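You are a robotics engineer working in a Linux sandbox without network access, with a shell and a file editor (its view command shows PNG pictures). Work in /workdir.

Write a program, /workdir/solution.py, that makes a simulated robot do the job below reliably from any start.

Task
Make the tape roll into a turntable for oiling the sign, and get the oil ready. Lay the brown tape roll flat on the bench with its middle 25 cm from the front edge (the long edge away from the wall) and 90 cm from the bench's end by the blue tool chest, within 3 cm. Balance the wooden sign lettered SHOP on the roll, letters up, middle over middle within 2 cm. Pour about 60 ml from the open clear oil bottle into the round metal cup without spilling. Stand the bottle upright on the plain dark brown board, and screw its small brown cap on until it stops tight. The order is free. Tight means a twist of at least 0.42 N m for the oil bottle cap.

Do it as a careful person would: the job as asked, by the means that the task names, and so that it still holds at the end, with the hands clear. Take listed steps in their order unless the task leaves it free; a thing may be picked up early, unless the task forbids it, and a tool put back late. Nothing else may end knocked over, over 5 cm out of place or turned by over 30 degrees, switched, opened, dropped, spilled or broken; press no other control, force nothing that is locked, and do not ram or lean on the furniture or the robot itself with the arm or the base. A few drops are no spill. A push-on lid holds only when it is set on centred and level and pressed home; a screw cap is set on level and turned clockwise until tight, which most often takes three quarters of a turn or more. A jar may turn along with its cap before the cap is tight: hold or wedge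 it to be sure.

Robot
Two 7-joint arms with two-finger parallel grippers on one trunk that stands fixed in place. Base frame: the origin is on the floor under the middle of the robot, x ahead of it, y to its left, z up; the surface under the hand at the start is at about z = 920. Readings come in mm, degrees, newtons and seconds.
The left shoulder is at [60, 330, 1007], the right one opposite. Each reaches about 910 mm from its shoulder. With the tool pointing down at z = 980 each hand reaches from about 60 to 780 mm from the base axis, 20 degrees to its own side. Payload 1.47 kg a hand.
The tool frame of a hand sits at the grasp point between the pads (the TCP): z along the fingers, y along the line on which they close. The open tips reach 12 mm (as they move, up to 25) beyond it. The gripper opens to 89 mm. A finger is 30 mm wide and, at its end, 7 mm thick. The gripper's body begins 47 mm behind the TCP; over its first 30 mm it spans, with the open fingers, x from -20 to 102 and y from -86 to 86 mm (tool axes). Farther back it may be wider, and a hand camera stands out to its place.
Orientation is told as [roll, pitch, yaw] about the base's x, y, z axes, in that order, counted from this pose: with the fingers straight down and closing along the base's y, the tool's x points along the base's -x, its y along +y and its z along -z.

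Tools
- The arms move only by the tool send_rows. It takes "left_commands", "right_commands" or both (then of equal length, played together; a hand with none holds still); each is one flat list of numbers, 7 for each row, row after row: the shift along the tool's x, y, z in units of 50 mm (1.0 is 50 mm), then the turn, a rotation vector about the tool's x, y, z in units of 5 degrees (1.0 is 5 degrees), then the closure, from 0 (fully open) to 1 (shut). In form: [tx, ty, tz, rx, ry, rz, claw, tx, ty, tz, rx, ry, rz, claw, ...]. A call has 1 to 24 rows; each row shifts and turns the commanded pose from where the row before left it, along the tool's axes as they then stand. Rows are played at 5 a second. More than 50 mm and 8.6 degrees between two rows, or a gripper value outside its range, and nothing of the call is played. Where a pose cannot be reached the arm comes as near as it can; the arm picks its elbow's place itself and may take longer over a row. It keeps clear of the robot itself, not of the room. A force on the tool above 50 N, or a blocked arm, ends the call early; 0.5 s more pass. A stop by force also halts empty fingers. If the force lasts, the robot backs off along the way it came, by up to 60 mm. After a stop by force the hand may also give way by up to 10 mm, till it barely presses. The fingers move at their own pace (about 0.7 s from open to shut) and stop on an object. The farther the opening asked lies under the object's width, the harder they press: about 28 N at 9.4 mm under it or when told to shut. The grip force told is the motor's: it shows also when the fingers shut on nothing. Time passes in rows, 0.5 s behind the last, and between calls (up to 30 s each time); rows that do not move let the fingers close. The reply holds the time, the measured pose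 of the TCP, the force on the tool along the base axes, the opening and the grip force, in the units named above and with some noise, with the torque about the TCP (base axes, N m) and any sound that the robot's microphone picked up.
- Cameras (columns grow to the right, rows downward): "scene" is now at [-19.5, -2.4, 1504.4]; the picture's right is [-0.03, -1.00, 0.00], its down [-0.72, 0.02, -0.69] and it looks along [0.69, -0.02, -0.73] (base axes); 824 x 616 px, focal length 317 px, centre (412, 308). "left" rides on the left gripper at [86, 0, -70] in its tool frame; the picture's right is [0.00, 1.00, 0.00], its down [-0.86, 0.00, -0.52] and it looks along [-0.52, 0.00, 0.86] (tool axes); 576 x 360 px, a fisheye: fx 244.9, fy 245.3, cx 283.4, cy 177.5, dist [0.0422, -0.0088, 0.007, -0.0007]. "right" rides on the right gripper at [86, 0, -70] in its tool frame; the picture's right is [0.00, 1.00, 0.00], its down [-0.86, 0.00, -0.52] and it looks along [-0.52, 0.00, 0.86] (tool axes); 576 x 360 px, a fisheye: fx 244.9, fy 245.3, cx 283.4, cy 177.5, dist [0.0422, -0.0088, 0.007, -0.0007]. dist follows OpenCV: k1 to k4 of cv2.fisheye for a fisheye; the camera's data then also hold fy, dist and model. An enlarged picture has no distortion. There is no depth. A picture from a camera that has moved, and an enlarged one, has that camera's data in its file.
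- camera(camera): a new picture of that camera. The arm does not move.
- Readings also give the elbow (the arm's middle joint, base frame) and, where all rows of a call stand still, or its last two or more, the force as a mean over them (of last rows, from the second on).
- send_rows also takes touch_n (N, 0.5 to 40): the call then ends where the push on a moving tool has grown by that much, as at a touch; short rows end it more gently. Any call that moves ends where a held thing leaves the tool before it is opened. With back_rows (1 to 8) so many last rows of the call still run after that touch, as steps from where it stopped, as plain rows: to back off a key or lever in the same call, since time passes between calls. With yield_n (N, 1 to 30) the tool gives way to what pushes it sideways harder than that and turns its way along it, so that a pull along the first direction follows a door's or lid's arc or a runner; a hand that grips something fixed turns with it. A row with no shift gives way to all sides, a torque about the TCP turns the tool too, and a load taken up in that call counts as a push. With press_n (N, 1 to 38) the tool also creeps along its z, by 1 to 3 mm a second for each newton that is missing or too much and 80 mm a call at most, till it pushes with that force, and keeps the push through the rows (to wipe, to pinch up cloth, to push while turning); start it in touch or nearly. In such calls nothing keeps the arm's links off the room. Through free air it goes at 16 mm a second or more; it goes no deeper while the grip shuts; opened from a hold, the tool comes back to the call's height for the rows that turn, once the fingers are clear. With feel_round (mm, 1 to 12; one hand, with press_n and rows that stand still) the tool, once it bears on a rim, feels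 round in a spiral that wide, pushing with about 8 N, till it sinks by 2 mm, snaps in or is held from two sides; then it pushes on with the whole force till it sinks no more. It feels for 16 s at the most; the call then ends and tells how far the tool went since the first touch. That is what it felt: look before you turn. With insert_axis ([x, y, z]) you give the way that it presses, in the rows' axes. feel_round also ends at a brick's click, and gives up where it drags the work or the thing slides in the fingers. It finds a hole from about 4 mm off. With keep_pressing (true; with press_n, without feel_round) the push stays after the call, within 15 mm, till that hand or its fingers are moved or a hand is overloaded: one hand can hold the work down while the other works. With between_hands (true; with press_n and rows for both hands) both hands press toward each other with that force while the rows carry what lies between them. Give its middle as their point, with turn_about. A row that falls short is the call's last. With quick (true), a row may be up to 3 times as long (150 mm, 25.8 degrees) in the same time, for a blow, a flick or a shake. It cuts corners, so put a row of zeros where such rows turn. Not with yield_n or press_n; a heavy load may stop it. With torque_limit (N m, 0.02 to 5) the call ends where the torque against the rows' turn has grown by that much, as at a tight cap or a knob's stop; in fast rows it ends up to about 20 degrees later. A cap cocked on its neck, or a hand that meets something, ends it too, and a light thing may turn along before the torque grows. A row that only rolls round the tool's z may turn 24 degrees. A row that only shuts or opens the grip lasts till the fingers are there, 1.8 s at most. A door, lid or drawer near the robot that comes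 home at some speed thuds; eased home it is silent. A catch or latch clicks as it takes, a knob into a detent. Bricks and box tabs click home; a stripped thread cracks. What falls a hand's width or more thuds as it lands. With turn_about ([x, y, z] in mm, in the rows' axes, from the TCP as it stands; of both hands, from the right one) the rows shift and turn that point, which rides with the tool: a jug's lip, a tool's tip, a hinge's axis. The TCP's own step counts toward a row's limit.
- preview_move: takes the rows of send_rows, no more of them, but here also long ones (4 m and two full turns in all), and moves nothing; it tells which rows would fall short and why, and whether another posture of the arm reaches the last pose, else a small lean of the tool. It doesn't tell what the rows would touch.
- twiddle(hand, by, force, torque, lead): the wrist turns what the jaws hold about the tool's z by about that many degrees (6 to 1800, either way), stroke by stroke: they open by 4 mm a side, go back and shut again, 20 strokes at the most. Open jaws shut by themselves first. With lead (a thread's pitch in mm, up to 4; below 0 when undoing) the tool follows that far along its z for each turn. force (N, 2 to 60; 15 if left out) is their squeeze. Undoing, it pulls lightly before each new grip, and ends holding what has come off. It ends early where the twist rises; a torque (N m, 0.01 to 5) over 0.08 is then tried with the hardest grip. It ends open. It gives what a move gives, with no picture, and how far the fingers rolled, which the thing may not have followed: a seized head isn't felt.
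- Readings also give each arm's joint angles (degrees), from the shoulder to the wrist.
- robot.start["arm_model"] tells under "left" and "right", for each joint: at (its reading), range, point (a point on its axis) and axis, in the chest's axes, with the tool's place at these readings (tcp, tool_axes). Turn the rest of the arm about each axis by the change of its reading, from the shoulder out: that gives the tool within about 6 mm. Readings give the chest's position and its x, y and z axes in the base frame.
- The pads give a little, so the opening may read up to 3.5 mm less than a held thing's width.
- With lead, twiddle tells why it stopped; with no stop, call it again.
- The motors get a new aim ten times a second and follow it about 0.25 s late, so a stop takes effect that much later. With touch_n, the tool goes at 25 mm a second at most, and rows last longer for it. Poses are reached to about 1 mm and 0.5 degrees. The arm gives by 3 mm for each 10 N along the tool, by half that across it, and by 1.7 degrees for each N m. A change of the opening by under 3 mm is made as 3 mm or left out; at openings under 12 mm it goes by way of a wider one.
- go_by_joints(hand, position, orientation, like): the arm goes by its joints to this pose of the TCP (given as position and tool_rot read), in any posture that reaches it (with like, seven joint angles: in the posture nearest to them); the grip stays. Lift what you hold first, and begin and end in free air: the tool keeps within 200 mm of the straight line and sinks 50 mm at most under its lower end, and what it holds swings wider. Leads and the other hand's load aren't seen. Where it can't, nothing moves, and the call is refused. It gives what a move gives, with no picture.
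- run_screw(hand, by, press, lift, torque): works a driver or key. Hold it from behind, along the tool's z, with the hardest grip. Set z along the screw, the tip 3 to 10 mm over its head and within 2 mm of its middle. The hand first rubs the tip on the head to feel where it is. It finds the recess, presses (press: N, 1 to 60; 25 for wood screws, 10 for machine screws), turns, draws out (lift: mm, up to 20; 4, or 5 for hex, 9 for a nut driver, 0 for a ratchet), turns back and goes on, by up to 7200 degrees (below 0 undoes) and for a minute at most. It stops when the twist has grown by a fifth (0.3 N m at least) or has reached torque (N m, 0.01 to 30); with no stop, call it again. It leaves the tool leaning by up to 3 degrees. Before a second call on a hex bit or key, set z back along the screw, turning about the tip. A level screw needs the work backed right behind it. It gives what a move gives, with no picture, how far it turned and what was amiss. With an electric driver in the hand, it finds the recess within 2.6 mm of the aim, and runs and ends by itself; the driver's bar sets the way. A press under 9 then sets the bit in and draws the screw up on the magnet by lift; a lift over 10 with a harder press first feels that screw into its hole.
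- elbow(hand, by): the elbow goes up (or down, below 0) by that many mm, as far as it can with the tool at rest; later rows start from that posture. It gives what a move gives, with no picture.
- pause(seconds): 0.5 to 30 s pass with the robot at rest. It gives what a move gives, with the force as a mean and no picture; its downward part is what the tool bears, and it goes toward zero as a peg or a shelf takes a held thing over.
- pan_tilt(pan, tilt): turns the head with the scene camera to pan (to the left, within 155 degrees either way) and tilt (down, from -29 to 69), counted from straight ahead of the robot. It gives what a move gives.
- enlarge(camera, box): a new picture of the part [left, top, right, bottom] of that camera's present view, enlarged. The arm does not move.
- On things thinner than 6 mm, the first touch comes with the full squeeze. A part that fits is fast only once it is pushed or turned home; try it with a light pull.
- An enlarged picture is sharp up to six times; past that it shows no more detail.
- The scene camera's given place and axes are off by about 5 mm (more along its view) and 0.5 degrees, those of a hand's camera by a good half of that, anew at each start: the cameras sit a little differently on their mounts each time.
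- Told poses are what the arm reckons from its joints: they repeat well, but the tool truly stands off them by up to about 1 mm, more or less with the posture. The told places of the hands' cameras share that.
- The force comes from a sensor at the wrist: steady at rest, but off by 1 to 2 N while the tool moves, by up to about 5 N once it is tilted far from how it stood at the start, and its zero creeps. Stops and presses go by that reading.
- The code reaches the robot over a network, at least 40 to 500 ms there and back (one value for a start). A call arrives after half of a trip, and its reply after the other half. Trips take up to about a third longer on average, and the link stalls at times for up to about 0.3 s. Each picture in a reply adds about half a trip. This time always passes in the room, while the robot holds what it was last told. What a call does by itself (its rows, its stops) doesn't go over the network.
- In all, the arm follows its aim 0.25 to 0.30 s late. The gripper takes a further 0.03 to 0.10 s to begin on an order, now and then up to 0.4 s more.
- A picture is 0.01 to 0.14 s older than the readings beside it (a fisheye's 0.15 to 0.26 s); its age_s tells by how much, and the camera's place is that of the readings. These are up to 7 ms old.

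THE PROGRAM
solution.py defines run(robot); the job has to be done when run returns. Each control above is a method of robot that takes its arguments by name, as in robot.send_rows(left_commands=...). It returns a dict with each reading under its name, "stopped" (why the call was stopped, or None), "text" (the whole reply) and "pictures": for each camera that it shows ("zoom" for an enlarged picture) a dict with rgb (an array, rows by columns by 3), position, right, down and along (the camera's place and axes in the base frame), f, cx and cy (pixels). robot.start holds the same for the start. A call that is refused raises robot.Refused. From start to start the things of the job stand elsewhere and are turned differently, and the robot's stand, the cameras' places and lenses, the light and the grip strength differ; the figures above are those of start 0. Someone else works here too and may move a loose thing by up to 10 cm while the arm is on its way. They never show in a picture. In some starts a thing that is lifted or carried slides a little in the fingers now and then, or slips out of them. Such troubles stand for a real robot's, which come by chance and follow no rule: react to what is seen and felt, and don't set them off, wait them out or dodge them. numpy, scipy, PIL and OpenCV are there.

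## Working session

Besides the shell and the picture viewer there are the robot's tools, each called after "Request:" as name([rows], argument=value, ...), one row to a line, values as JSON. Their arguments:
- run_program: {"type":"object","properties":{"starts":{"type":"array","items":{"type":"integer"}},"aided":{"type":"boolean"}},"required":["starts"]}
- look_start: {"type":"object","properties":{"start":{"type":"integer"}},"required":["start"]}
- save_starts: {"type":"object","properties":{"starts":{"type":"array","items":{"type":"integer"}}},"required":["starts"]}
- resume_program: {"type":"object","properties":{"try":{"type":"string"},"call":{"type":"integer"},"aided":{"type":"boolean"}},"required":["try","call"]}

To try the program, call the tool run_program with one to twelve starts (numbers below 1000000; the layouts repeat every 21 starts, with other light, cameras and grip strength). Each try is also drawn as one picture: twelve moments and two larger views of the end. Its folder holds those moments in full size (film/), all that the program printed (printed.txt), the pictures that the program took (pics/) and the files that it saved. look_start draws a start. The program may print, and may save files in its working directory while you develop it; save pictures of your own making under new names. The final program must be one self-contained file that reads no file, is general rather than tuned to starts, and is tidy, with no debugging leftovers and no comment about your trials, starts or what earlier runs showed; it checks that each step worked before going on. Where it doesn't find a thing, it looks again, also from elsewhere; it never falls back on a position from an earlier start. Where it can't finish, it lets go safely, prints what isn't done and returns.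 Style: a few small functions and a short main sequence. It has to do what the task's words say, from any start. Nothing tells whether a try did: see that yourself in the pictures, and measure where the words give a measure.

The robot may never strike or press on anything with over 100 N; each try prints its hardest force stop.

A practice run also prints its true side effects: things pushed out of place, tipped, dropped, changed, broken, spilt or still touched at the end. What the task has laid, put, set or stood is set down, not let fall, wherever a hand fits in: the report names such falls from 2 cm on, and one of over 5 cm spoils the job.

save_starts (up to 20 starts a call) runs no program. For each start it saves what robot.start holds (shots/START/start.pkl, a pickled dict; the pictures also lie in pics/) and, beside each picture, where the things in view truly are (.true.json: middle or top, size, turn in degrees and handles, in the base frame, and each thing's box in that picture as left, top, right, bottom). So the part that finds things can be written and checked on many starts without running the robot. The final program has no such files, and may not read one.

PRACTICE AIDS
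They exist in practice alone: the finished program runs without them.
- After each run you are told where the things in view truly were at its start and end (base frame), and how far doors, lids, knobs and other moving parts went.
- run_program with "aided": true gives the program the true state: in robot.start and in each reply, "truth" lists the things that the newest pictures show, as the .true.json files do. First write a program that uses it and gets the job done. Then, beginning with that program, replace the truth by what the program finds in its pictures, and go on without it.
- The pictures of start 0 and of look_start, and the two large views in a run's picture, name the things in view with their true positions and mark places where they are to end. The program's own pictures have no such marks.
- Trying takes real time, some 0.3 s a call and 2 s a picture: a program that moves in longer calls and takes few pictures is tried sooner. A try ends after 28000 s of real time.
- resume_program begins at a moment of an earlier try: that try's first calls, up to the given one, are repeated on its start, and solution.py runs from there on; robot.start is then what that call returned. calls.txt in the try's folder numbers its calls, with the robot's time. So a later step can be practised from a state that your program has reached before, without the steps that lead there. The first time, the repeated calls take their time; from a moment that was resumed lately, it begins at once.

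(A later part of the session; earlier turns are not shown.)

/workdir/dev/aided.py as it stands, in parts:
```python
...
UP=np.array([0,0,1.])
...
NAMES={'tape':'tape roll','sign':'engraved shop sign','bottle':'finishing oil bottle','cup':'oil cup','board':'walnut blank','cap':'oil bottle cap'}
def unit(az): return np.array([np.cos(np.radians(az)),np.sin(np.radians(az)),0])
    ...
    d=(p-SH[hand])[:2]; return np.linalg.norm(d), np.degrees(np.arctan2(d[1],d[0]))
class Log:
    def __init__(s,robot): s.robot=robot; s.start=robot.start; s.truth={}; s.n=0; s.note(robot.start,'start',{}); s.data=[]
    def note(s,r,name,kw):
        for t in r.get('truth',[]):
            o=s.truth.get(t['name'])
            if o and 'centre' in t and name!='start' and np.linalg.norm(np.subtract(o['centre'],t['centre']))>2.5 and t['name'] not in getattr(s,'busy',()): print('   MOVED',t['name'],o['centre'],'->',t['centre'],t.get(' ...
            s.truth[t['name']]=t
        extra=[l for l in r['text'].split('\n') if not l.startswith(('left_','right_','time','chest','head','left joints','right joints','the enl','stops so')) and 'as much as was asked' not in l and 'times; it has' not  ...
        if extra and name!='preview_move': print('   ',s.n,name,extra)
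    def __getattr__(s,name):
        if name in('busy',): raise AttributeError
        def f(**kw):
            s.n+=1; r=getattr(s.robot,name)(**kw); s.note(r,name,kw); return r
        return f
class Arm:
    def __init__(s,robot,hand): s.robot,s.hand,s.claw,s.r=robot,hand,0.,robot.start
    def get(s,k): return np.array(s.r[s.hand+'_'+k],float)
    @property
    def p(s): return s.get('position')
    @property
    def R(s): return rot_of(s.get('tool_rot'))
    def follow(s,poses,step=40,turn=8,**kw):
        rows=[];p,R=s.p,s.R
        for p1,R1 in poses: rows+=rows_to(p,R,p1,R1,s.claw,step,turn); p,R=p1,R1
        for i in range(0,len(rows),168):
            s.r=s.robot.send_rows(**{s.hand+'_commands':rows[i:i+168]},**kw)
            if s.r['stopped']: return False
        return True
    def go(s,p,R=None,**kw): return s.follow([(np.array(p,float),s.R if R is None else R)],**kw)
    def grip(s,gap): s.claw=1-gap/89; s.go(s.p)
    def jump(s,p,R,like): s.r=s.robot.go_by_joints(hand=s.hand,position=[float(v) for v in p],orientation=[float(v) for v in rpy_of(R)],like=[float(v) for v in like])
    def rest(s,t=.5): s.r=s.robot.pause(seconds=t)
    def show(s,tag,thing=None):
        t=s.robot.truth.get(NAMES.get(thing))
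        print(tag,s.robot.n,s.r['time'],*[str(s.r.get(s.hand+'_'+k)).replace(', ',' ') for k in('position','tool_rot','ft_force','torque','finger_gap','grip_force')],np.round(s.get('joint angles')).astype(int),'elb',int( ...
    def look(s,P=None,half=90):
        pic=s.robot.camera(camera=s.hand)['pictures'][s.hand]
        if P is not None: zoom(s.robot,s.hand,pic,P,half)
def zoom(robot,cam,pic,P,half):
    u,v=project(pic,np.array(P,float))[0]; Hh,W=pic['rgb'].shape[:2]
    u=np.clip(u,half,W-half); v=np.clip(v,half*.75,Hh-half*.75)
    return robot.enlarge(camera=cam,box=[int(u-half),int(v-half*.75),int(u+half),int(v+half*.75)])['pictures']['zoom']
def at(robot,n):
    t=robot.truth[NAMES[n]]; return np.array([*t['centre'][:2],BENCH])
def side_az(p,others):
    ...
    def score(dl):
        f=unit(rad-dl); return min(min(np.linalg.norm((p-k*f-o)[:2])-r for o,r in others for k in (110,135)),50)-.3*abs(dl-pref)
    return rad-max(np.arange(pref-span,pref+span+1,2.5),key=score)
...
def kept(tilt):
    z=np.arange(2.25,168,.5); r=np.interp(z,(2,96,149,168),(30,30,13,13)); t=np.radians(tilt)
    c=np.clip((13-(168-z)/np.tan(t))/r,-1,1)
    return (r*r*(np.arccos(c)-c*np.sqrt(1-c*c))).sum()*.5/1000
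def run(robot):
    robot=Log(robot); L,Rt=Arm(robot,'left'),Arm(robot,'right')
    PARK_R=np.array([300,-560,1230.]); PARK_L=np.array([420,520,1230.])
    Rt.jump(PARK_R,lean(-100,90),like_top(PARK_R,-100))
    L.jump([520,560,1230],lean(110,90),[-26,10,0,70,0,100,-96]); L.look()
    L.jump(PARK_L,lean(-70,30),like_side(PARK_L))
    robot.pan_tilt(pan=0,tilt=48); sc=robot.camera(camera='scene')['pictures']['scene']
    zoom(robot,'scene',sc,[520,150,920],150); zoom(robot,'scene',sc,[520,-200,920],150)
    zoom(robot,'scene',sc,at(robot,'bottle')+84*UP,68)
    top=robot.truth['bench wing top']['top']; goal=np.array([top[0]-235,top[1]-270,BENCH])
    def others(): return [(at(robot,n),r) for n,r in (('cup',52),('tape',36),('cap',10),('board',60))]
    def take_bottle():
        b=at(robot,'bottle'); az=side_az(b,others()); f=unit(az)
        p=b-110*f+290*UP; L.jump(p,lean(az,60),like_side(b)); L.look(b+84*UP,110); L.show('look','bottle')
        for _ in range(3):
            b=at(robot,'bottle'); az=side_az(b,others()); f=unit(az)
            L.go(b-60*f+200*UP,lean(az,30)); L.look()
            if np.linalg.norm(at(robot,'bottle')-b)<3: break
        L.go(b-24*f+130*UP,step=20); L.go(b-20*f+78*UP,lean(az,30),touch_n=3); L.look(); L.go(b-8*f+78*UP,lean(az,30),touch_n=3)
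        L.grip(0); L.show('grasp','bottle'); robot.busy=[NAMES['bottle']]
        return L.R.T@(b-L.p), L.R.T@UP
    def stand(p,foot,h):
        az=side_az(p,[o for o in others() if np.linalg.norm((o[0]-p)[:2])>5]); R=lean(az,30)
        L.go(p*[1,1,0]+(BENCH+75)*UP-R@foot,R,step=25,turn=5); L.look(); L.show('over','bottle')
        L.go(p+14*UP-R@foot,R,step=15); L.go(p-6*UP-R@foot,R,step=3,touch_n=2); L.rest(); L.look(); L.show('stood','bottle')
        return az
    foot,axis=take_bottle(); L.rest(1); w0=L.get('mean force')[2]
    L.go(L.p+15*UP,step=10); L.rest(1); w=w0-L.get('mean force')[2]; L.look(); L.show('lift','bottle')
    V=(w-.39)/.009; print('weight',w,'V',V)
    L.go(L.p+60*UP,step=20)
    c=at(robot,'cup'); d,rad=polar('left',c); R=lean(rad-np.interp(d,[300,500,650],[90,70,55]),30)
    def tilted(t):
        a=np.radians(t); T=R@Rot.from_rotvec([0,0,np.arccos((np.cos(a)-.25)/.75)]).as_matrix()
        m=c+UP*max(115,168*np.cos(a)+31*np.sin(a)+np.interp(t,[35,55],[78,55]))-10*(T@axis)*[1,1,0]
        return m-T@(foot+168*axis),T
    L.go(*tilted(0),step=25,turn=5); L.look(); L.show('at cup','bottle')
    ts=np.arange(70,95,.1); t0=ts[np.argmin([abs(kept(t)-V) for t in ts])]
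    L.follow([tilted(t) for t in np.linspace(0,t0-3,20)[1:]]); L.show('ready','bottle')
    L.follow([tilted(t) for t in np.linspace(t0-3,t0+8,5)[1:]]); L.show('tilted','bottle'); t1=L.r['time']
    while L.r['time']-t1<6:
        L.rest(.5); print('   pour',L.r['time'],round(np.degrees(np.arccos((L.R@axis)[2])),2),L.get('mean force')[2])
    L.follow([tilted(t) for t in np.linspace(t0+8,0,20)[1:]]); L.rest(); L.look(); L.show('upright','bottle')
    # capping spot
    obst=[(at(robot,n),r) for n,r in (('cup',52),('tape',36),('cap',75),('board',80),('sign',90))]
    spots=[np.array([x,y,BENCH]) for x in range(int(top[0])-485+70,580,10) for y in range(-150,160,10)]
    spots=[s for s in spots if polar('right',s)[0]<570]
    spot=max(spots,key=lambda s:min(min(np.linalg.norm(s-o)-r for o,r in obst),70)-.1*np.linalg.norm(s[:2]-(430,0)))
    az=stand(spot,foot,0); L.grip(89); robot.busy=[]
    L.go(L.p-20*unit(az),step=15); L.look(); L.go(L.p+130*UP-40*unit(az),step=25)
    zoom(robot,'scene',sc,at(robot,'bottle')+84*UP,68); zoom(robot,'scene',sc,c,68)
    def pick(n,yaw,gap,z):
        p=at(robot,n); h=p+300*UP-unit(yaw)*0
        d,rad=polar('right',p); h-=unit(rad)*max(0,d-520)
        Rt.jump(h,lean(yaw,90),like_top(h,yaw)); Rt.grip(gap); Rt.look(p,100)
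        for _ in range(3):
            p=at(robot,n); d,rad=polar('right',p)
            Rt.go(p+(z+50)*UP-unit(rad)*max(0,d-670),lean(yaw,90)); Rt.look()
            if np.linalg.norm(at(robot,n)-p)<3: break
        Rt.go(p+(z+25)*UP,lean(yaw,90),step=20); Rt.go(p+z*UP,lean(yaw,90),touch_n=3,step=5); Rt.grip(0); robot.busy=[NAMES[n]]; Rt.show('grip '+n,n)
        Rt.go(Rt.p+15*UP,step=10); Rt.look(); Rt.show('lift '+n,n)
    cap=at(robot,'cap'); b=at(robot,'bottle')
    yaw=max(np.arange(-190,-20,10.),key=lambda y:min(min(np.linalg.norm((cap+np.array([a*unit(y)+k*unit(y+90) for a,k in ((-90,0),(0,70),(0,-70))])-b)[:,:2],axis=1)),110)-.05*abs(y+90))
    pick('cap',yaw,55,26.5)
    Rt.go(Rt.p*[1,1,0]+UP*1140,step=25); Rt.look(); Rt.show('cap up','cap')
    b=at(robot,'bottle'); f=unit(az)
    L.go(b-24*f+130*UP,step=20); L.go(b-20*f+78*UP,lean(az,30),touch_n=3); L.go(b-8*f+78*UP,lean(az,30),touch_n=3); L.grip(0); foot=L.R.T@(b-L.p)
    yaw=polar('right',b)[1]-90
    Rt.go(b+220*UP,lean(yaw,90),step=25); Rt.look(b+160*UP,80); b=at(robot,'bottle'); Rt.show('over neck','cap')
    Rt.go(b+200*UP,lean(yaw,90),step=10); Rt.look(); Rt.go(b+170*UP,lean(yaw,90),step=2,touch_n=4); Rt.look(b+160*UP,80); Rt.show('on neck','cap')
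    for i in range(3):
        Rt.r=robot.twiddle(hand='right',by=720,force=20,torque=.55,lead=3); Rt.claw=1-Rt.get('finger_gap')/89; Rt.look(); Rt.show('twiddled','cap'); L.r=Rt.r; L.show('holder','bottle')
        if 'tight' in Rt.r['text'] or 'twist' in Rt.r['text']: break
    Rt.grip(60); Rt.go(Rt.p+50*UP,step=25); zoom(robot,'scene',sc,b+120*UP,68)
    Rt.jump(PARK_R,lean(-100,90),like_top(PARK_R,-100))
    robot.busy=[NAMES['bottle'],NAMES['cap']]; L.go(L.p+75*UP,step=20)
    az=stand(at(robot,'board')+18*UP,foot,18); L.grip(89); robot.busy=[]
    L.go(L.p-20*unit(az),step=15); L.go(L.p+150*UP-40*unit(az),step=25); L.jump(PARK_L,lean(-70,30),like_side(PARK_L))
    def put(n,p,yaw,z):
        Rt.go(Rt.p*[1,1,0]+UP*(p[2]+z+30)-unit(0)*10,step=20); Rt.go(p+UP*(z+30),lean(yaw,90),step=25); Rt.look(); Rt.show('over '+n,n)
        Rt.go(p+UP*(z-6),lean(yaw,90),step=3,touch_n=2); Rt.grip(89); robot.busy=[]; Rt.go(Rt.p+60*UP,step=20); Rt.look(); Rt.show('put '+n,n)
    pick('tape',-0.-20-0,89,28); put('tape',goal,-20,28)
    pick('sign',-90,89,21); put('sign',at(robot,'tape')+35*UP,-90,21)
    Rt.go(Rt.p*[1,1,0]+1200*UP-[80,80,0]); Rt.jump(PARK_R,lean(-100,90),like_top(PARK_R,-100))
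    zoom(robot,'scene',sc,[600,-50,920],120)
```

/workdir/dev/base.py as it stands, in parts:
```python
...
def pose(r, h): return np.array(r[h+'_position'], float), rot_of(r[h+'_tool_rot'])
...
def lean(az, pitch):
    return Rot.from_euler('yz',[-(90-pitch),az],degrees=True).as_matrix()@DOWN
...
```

View /workdir/pics/a.png

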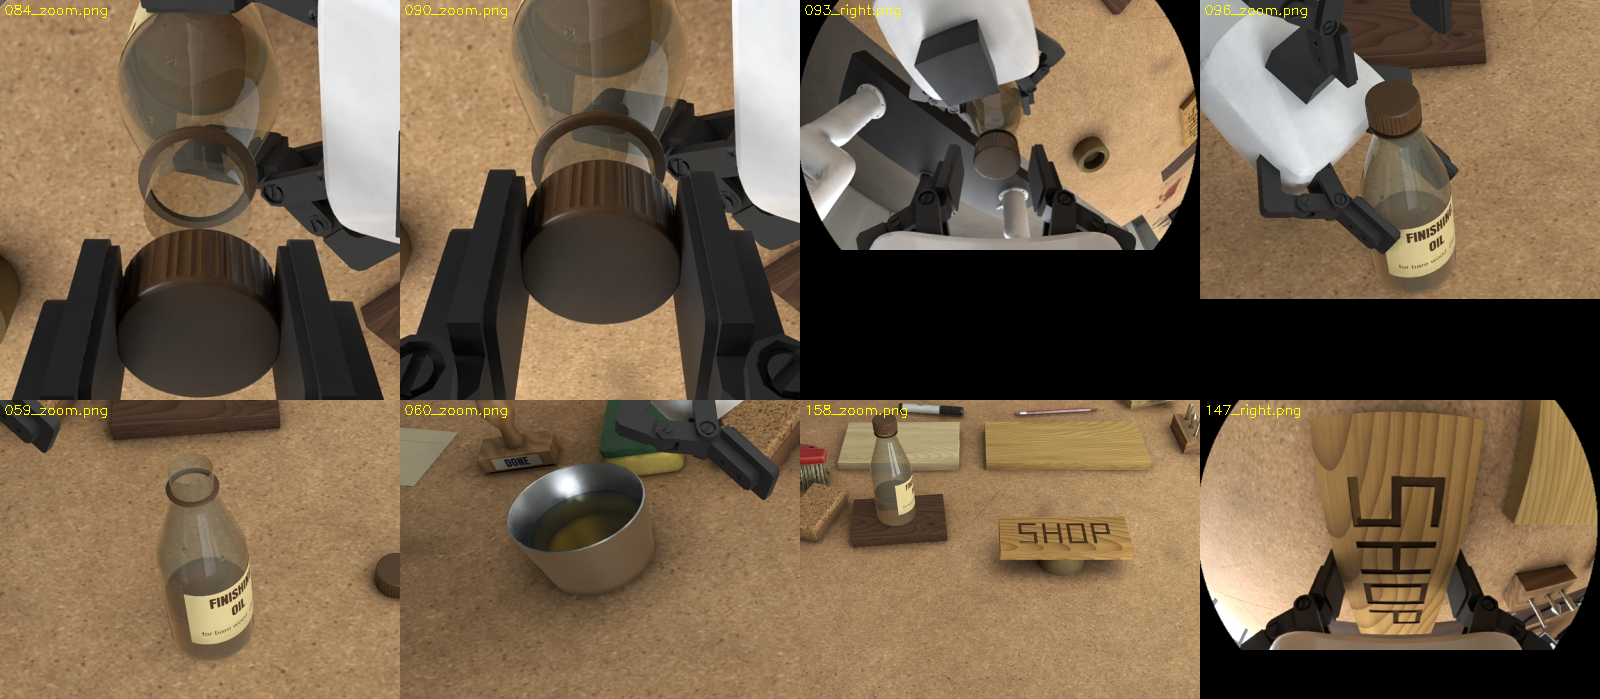

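```bash
cd /workdir; python3 - <<'EOF'
s=open('dev/aided.py').read()
a=s.index('class Log:'); b=s.index('class Arm:')
log='''class Log:
    def __init__(s,robot): s.robot=robot; s.start=robot.start; s.truth={}; s.n=0; s.busy=[]; s.data=[]; s.rel={}; s.tag=''; s.note(robot.start,'start',{})
    def note(s,r,name,kw):
        for t in r.get('truth',[]):
            o=s.truth.get(t['name']); s.truth[t['name']]=t
            if not o or t['name'] not in NAMES.values(): continue
            if t['name'] not in s.busy:
                s.rel.pop(t['name'],None)
                if np.linalg.norm(np.subtract(o['centre'],t['centre']))>2.5: print('   MOVED',t['name'],o['centre'],'->',t['centre'],t.get('yaw'),t.get('tilt'),'call',s.n,r.get('time'),r.get('left_position'),r.get('right_position'))
            elif 'left_position' in r and t['name']==s.busy[0]:
                h='left' if 'finishing' in t['name'] else 'right'; p,R=pose(r,h); rel=R.T@(t['centre']-p)
                if t['name'] in s.rel and np.linalg.norm(rel-s.rel[t['name']])>2.5: print('   SLID',t['name'],np.round(s.rel[t['name']]),np.round(rel),t['centre'],t['yaw'],t['tilt'],'call',s.n,r['time'],r[h+'_finger_gap'],r[h+'_grip_force'],r[h+'_ft_force'])
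                s.rel[t['name']]=rel
        extra=[l for l in r['text'].split('\\n') if not l.startswith(('left_','right_','time','chest','head','left joints','right joints','the enl','stops so','taken')) and 'as much as was asked' not in l and 'times; it has' not in l]
        if extra and name!='preview_move': print('   ',s.n,name,extra)
        if name in('camera','enlarge'):
            s.data.append(dict(call=s.n,cam=kw['camera'],zoom=name=='enlarge',tag=s.tag,truth={k:s.truth.get(v) for k,v in NAMES.items()},bench=s.truth.get('bench wing top'),last=s.last))
            pickle.dump(s.data,open('data.pkl','wb'))
        if 'left_position' in r: s.last={k:v for k,v in r.items() if k.startswith(('left_','right_','time'))}
    def __getattr__(s,name):
        def f(**kw):
            s.n+=1; r=getattr(s.robot,name)(**kw); s.note(r,name,kw); return r
        return f
'''
s=s[:a]+log+s[b:]
s=s.replace("def look(s,P=None,half=90):\n","def look(s,P=None,half=90,tag=''):\n        s.robot.tag=tag\n")
s=s.replace("def zoom(robot,cam,pic,P,half):\n","def zoom(robot,cam,pic,P,half,tag=None):\n    robot.tag=tag or robot.tag\n")
s=s.replace("L.look()\n    L.jump(PARK_L","L.look(tag='corner')\n    L.jump(PARK_L")
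s=s.replace("zoom(robot,'scene',sc,[520,150,920],150); zoom(robot,'scene',sc,[520,-200,920],150)","k=sc['f']/320; zoom(robot,'scene',sc,[480,230,960],150*k,'surveyL'); zoom(robot,'scene',sc,[480,-250,960],150*k,'surveyR')")
s=s.replace("zoom(robot,'scene',sc,at(robot,'bottle')+84*UP,68)\n    top","zoom(robot,'scene',sc,at(robot,'bottle')+84*UP,68*k,'level0'); zoom(robot,'scene',sc,at(robot,'cup')+30*UP,68*k,'cup0')\n    top")
s=s.replace("L.look(b+84*UP,110)","L.look(b+84*UP,110,'bottle look')")
s=s.replace("L.go(b-60*f+200*UP,lean(az,30)); L.look()","L.go(b-75*f+205*UP,lean(az,65)); L.look(tag='bottle near')")
s=s.replace("L.go(b-24*f+130*UP,step=20); L.go(b-20*f+78*UP,lean(az,30),touch_n=3); L.look(); L.go(b-8*f+78*UP,lean(az,30),touch_n=3)\n        L.grip(0)","L.go(b-75*f+130*UP,lean(az,30),step=20); L.look(tag='bottle front'); zoom(robot,'scene',sc,b+84*UP,90*k,'bottle front scene'); b=at(robot,'bottle'); L.go(b-30*f+90*UP,lean(az,30),touch_n=3); L.go(b-8*f+78*UP,lean(az,30),touch_n=3)\n        L.grip(0); L.look(tag='held0')")
s=s.replace("step=25,turn=5); L.look(); L.show('over','bottle')","step=25,turn=5); L.show('over','bottle')\n        if h: zoom(robot,'scene',sc,p,100*k,'board under'); L.look(tag='board under left'); p=at(robot,'board')+18*UP")
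s=s.replace("L.rest(); L.look(); L.show('stood','bottle')","L.show('stood','bottle')")
s=s.replace("w=w0-L.get('mean force')[2]; L.look();","w=w0-L.get('mean force')[2];")
s=s.replace("L.look(); L.show('at cup','bottle')","L.look(tag='at cup'); zoom(robot,'scene',sc,c+60*UP,100*k,'at cup scene'); L.show('at cup','bottle'); c=at(robot,'cup')")
s=s.replace("L.show('ready','bottle')","L.show('ready','bottle'); zoom(robot,'scene',sc,c+60*UP,100*k,'ready scene'); c=at(robot,'cup')")
s=s.replace("ts=np.arange(70,95,.1); t0=ts[np.argmin([abs(kept(t)-V) for t in ts])]","ts=np.arange(70,95,.1); t0=ts[np.argmin([abs(kept(t)-V) for t in ts])]; rng=np.random.default_rng(int(robot.start['left_position'][0]*10)); over=rng.uniform(6,12); hold=rng.uniform(.3,1.3)*6*(8/over)**2")
s=s.replace("t0+8","t0+over").replace("while L.r['time']-t1<6:\n        L.rest(.5); print('   pour',L.r['time'],round(np.degrees(np.arccos((L.R@axis)[2])),2),L.get('mean force')[2])","L.rest(max(.5,hold)); print('POUR',t0,over,hold,t1,L.r['time'],round(np.degrees(np.arccos((L.R@axis)[2])),2),robot.truth[NAMES['bottle']]['tilt'])")
s=s.replace("L.rest(); L.look(); L.show('upright','bottle')","L.look(tag='held1'); L.show('upright','bottle')")
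s=s.replace("L.go(L.p-20*unit(az),step=15); L.look(); L.go(L.p+130*UP-40*unit(az),step=25)\n    zoom(robot,'scene',sc,at(robot,'bottle')+84*UP,68); zoom(robot,'scene',sc,c,68)","L.go(L.p-20*unit(az)+12*UP,step=15); L.go(spot-110*unit(az)+290*UP,lean(az,60),step=25); L.look(spot+84*UP,110,'bottle look')\n    zoom(robot,'scene',sc,at(robot,'bottle')+84*UP,68*k,'level1'); zoom(robot,'scene',sc,c+30*UP,68*k,'cup1')")
s=s.replace("Rt.grip(gap); Rt.look(p,100)","Rt.grip(gap); Rt.look(tag=n+' high')")
s=s.replace("Rt.go(p+(z+50)*UP-unit(rad)*max(0,d-670),lean(yaw,90)); Rt.look()","Rt.go(p+(z+60)*UP-unit(rad)*max(0,d-670),lean(yaw,90)); Rt.look(tag=n+' near')")
s=s.replace("Rt.go(Rt.p+15*UP,step=10); Rt.look();","Rt.go(Rt.p+15*UP,step=10);")
s=s.replace("step=25); Rt.look(); Rt.show('cap up','cap')","step=25); Rt.show('cap up','cap')")
s=s.replace("L.go(b-24*f+130*UP,step=20); L.go(b-20*f+78*UP,lean(az,30),touch_n=3); L.go(b-8*f+78*UP,lean(az,30),touch_n=3); L.grip(0); foot","L.go(b-75*f+130*UP,lean(az,30),step=25); L.go(b-30*f+90*UP,lean(az,30),touch_n=3); L.go(b-8*f+78*UP,lean(az,30),touch_n=3); L.grip(0); foot")
s=s.replace("Rt.look(b+160*UP,80); b=at(robot,'bottle')","Rt.look(b+180*UP,90,'neck'); b=at(robot,'bottle')")
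s=s.replace("step=10); Rt.look(); Rt.go(b+170*UP,lean(yaw,90),step=2,touch_n=4); Rt.look(b+160*UP,80);","step=10); Rt.go(b+170*UP,lean(yaw,90),step=2,touch_n=4);")
s=s.replace("/89; Rt.look(); Rt.show('twiddled'","/89; Rt.look(tag='capped'); Rt.show('twiddled'").replace("for i in range(3):\n        Rt.r=robot.tw","robot.busy=[]\n    for i in range(1):\n        Rt.r=robot.tw")
s=s.replace("zoom(robot,'scene',sc,b+120*UP,68)","zoom(robot,'scene',sc,b+120*UP,68*k,'capped scene')")
s=s.replace("step=25); Rt.look(); Rt.show('over '+n,n)","step=25); Rt.look(tag=n+' over'); Rt.show('over '+n,n)")
s=s.replace("step=20); Rt.look(); Rt.show('put '+n,n)","step=20); Rt.look(tag=n+' put'); Rt.show('put '+n,n)")
s=s.replace("pick('tape',-0.-20-0,89,28); put('tape',goal,-20,28)","t=at(robot,'tape'); ty=-180 if abs(t[0]-at(robot,'sign')[0])<130 else -90\n    pick('tape',ty,89,28); put('tape',goal,-180,28)")
s=s.replace("zoom(robot,'scene',sc,[600,-50,920],120)","zoom(robot,'scene',sc,[600,-50,920],120*k,'end')")
s=s.replace("for o,r in others for k in (110,135)","for o,r in others for k in (110,145)")
open('dev/aided.py','w').write(s)
EOF
cat dev/base.py dev/aided.py > solution.py; python3 -c "import solution"
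```

```text
(no output)
```

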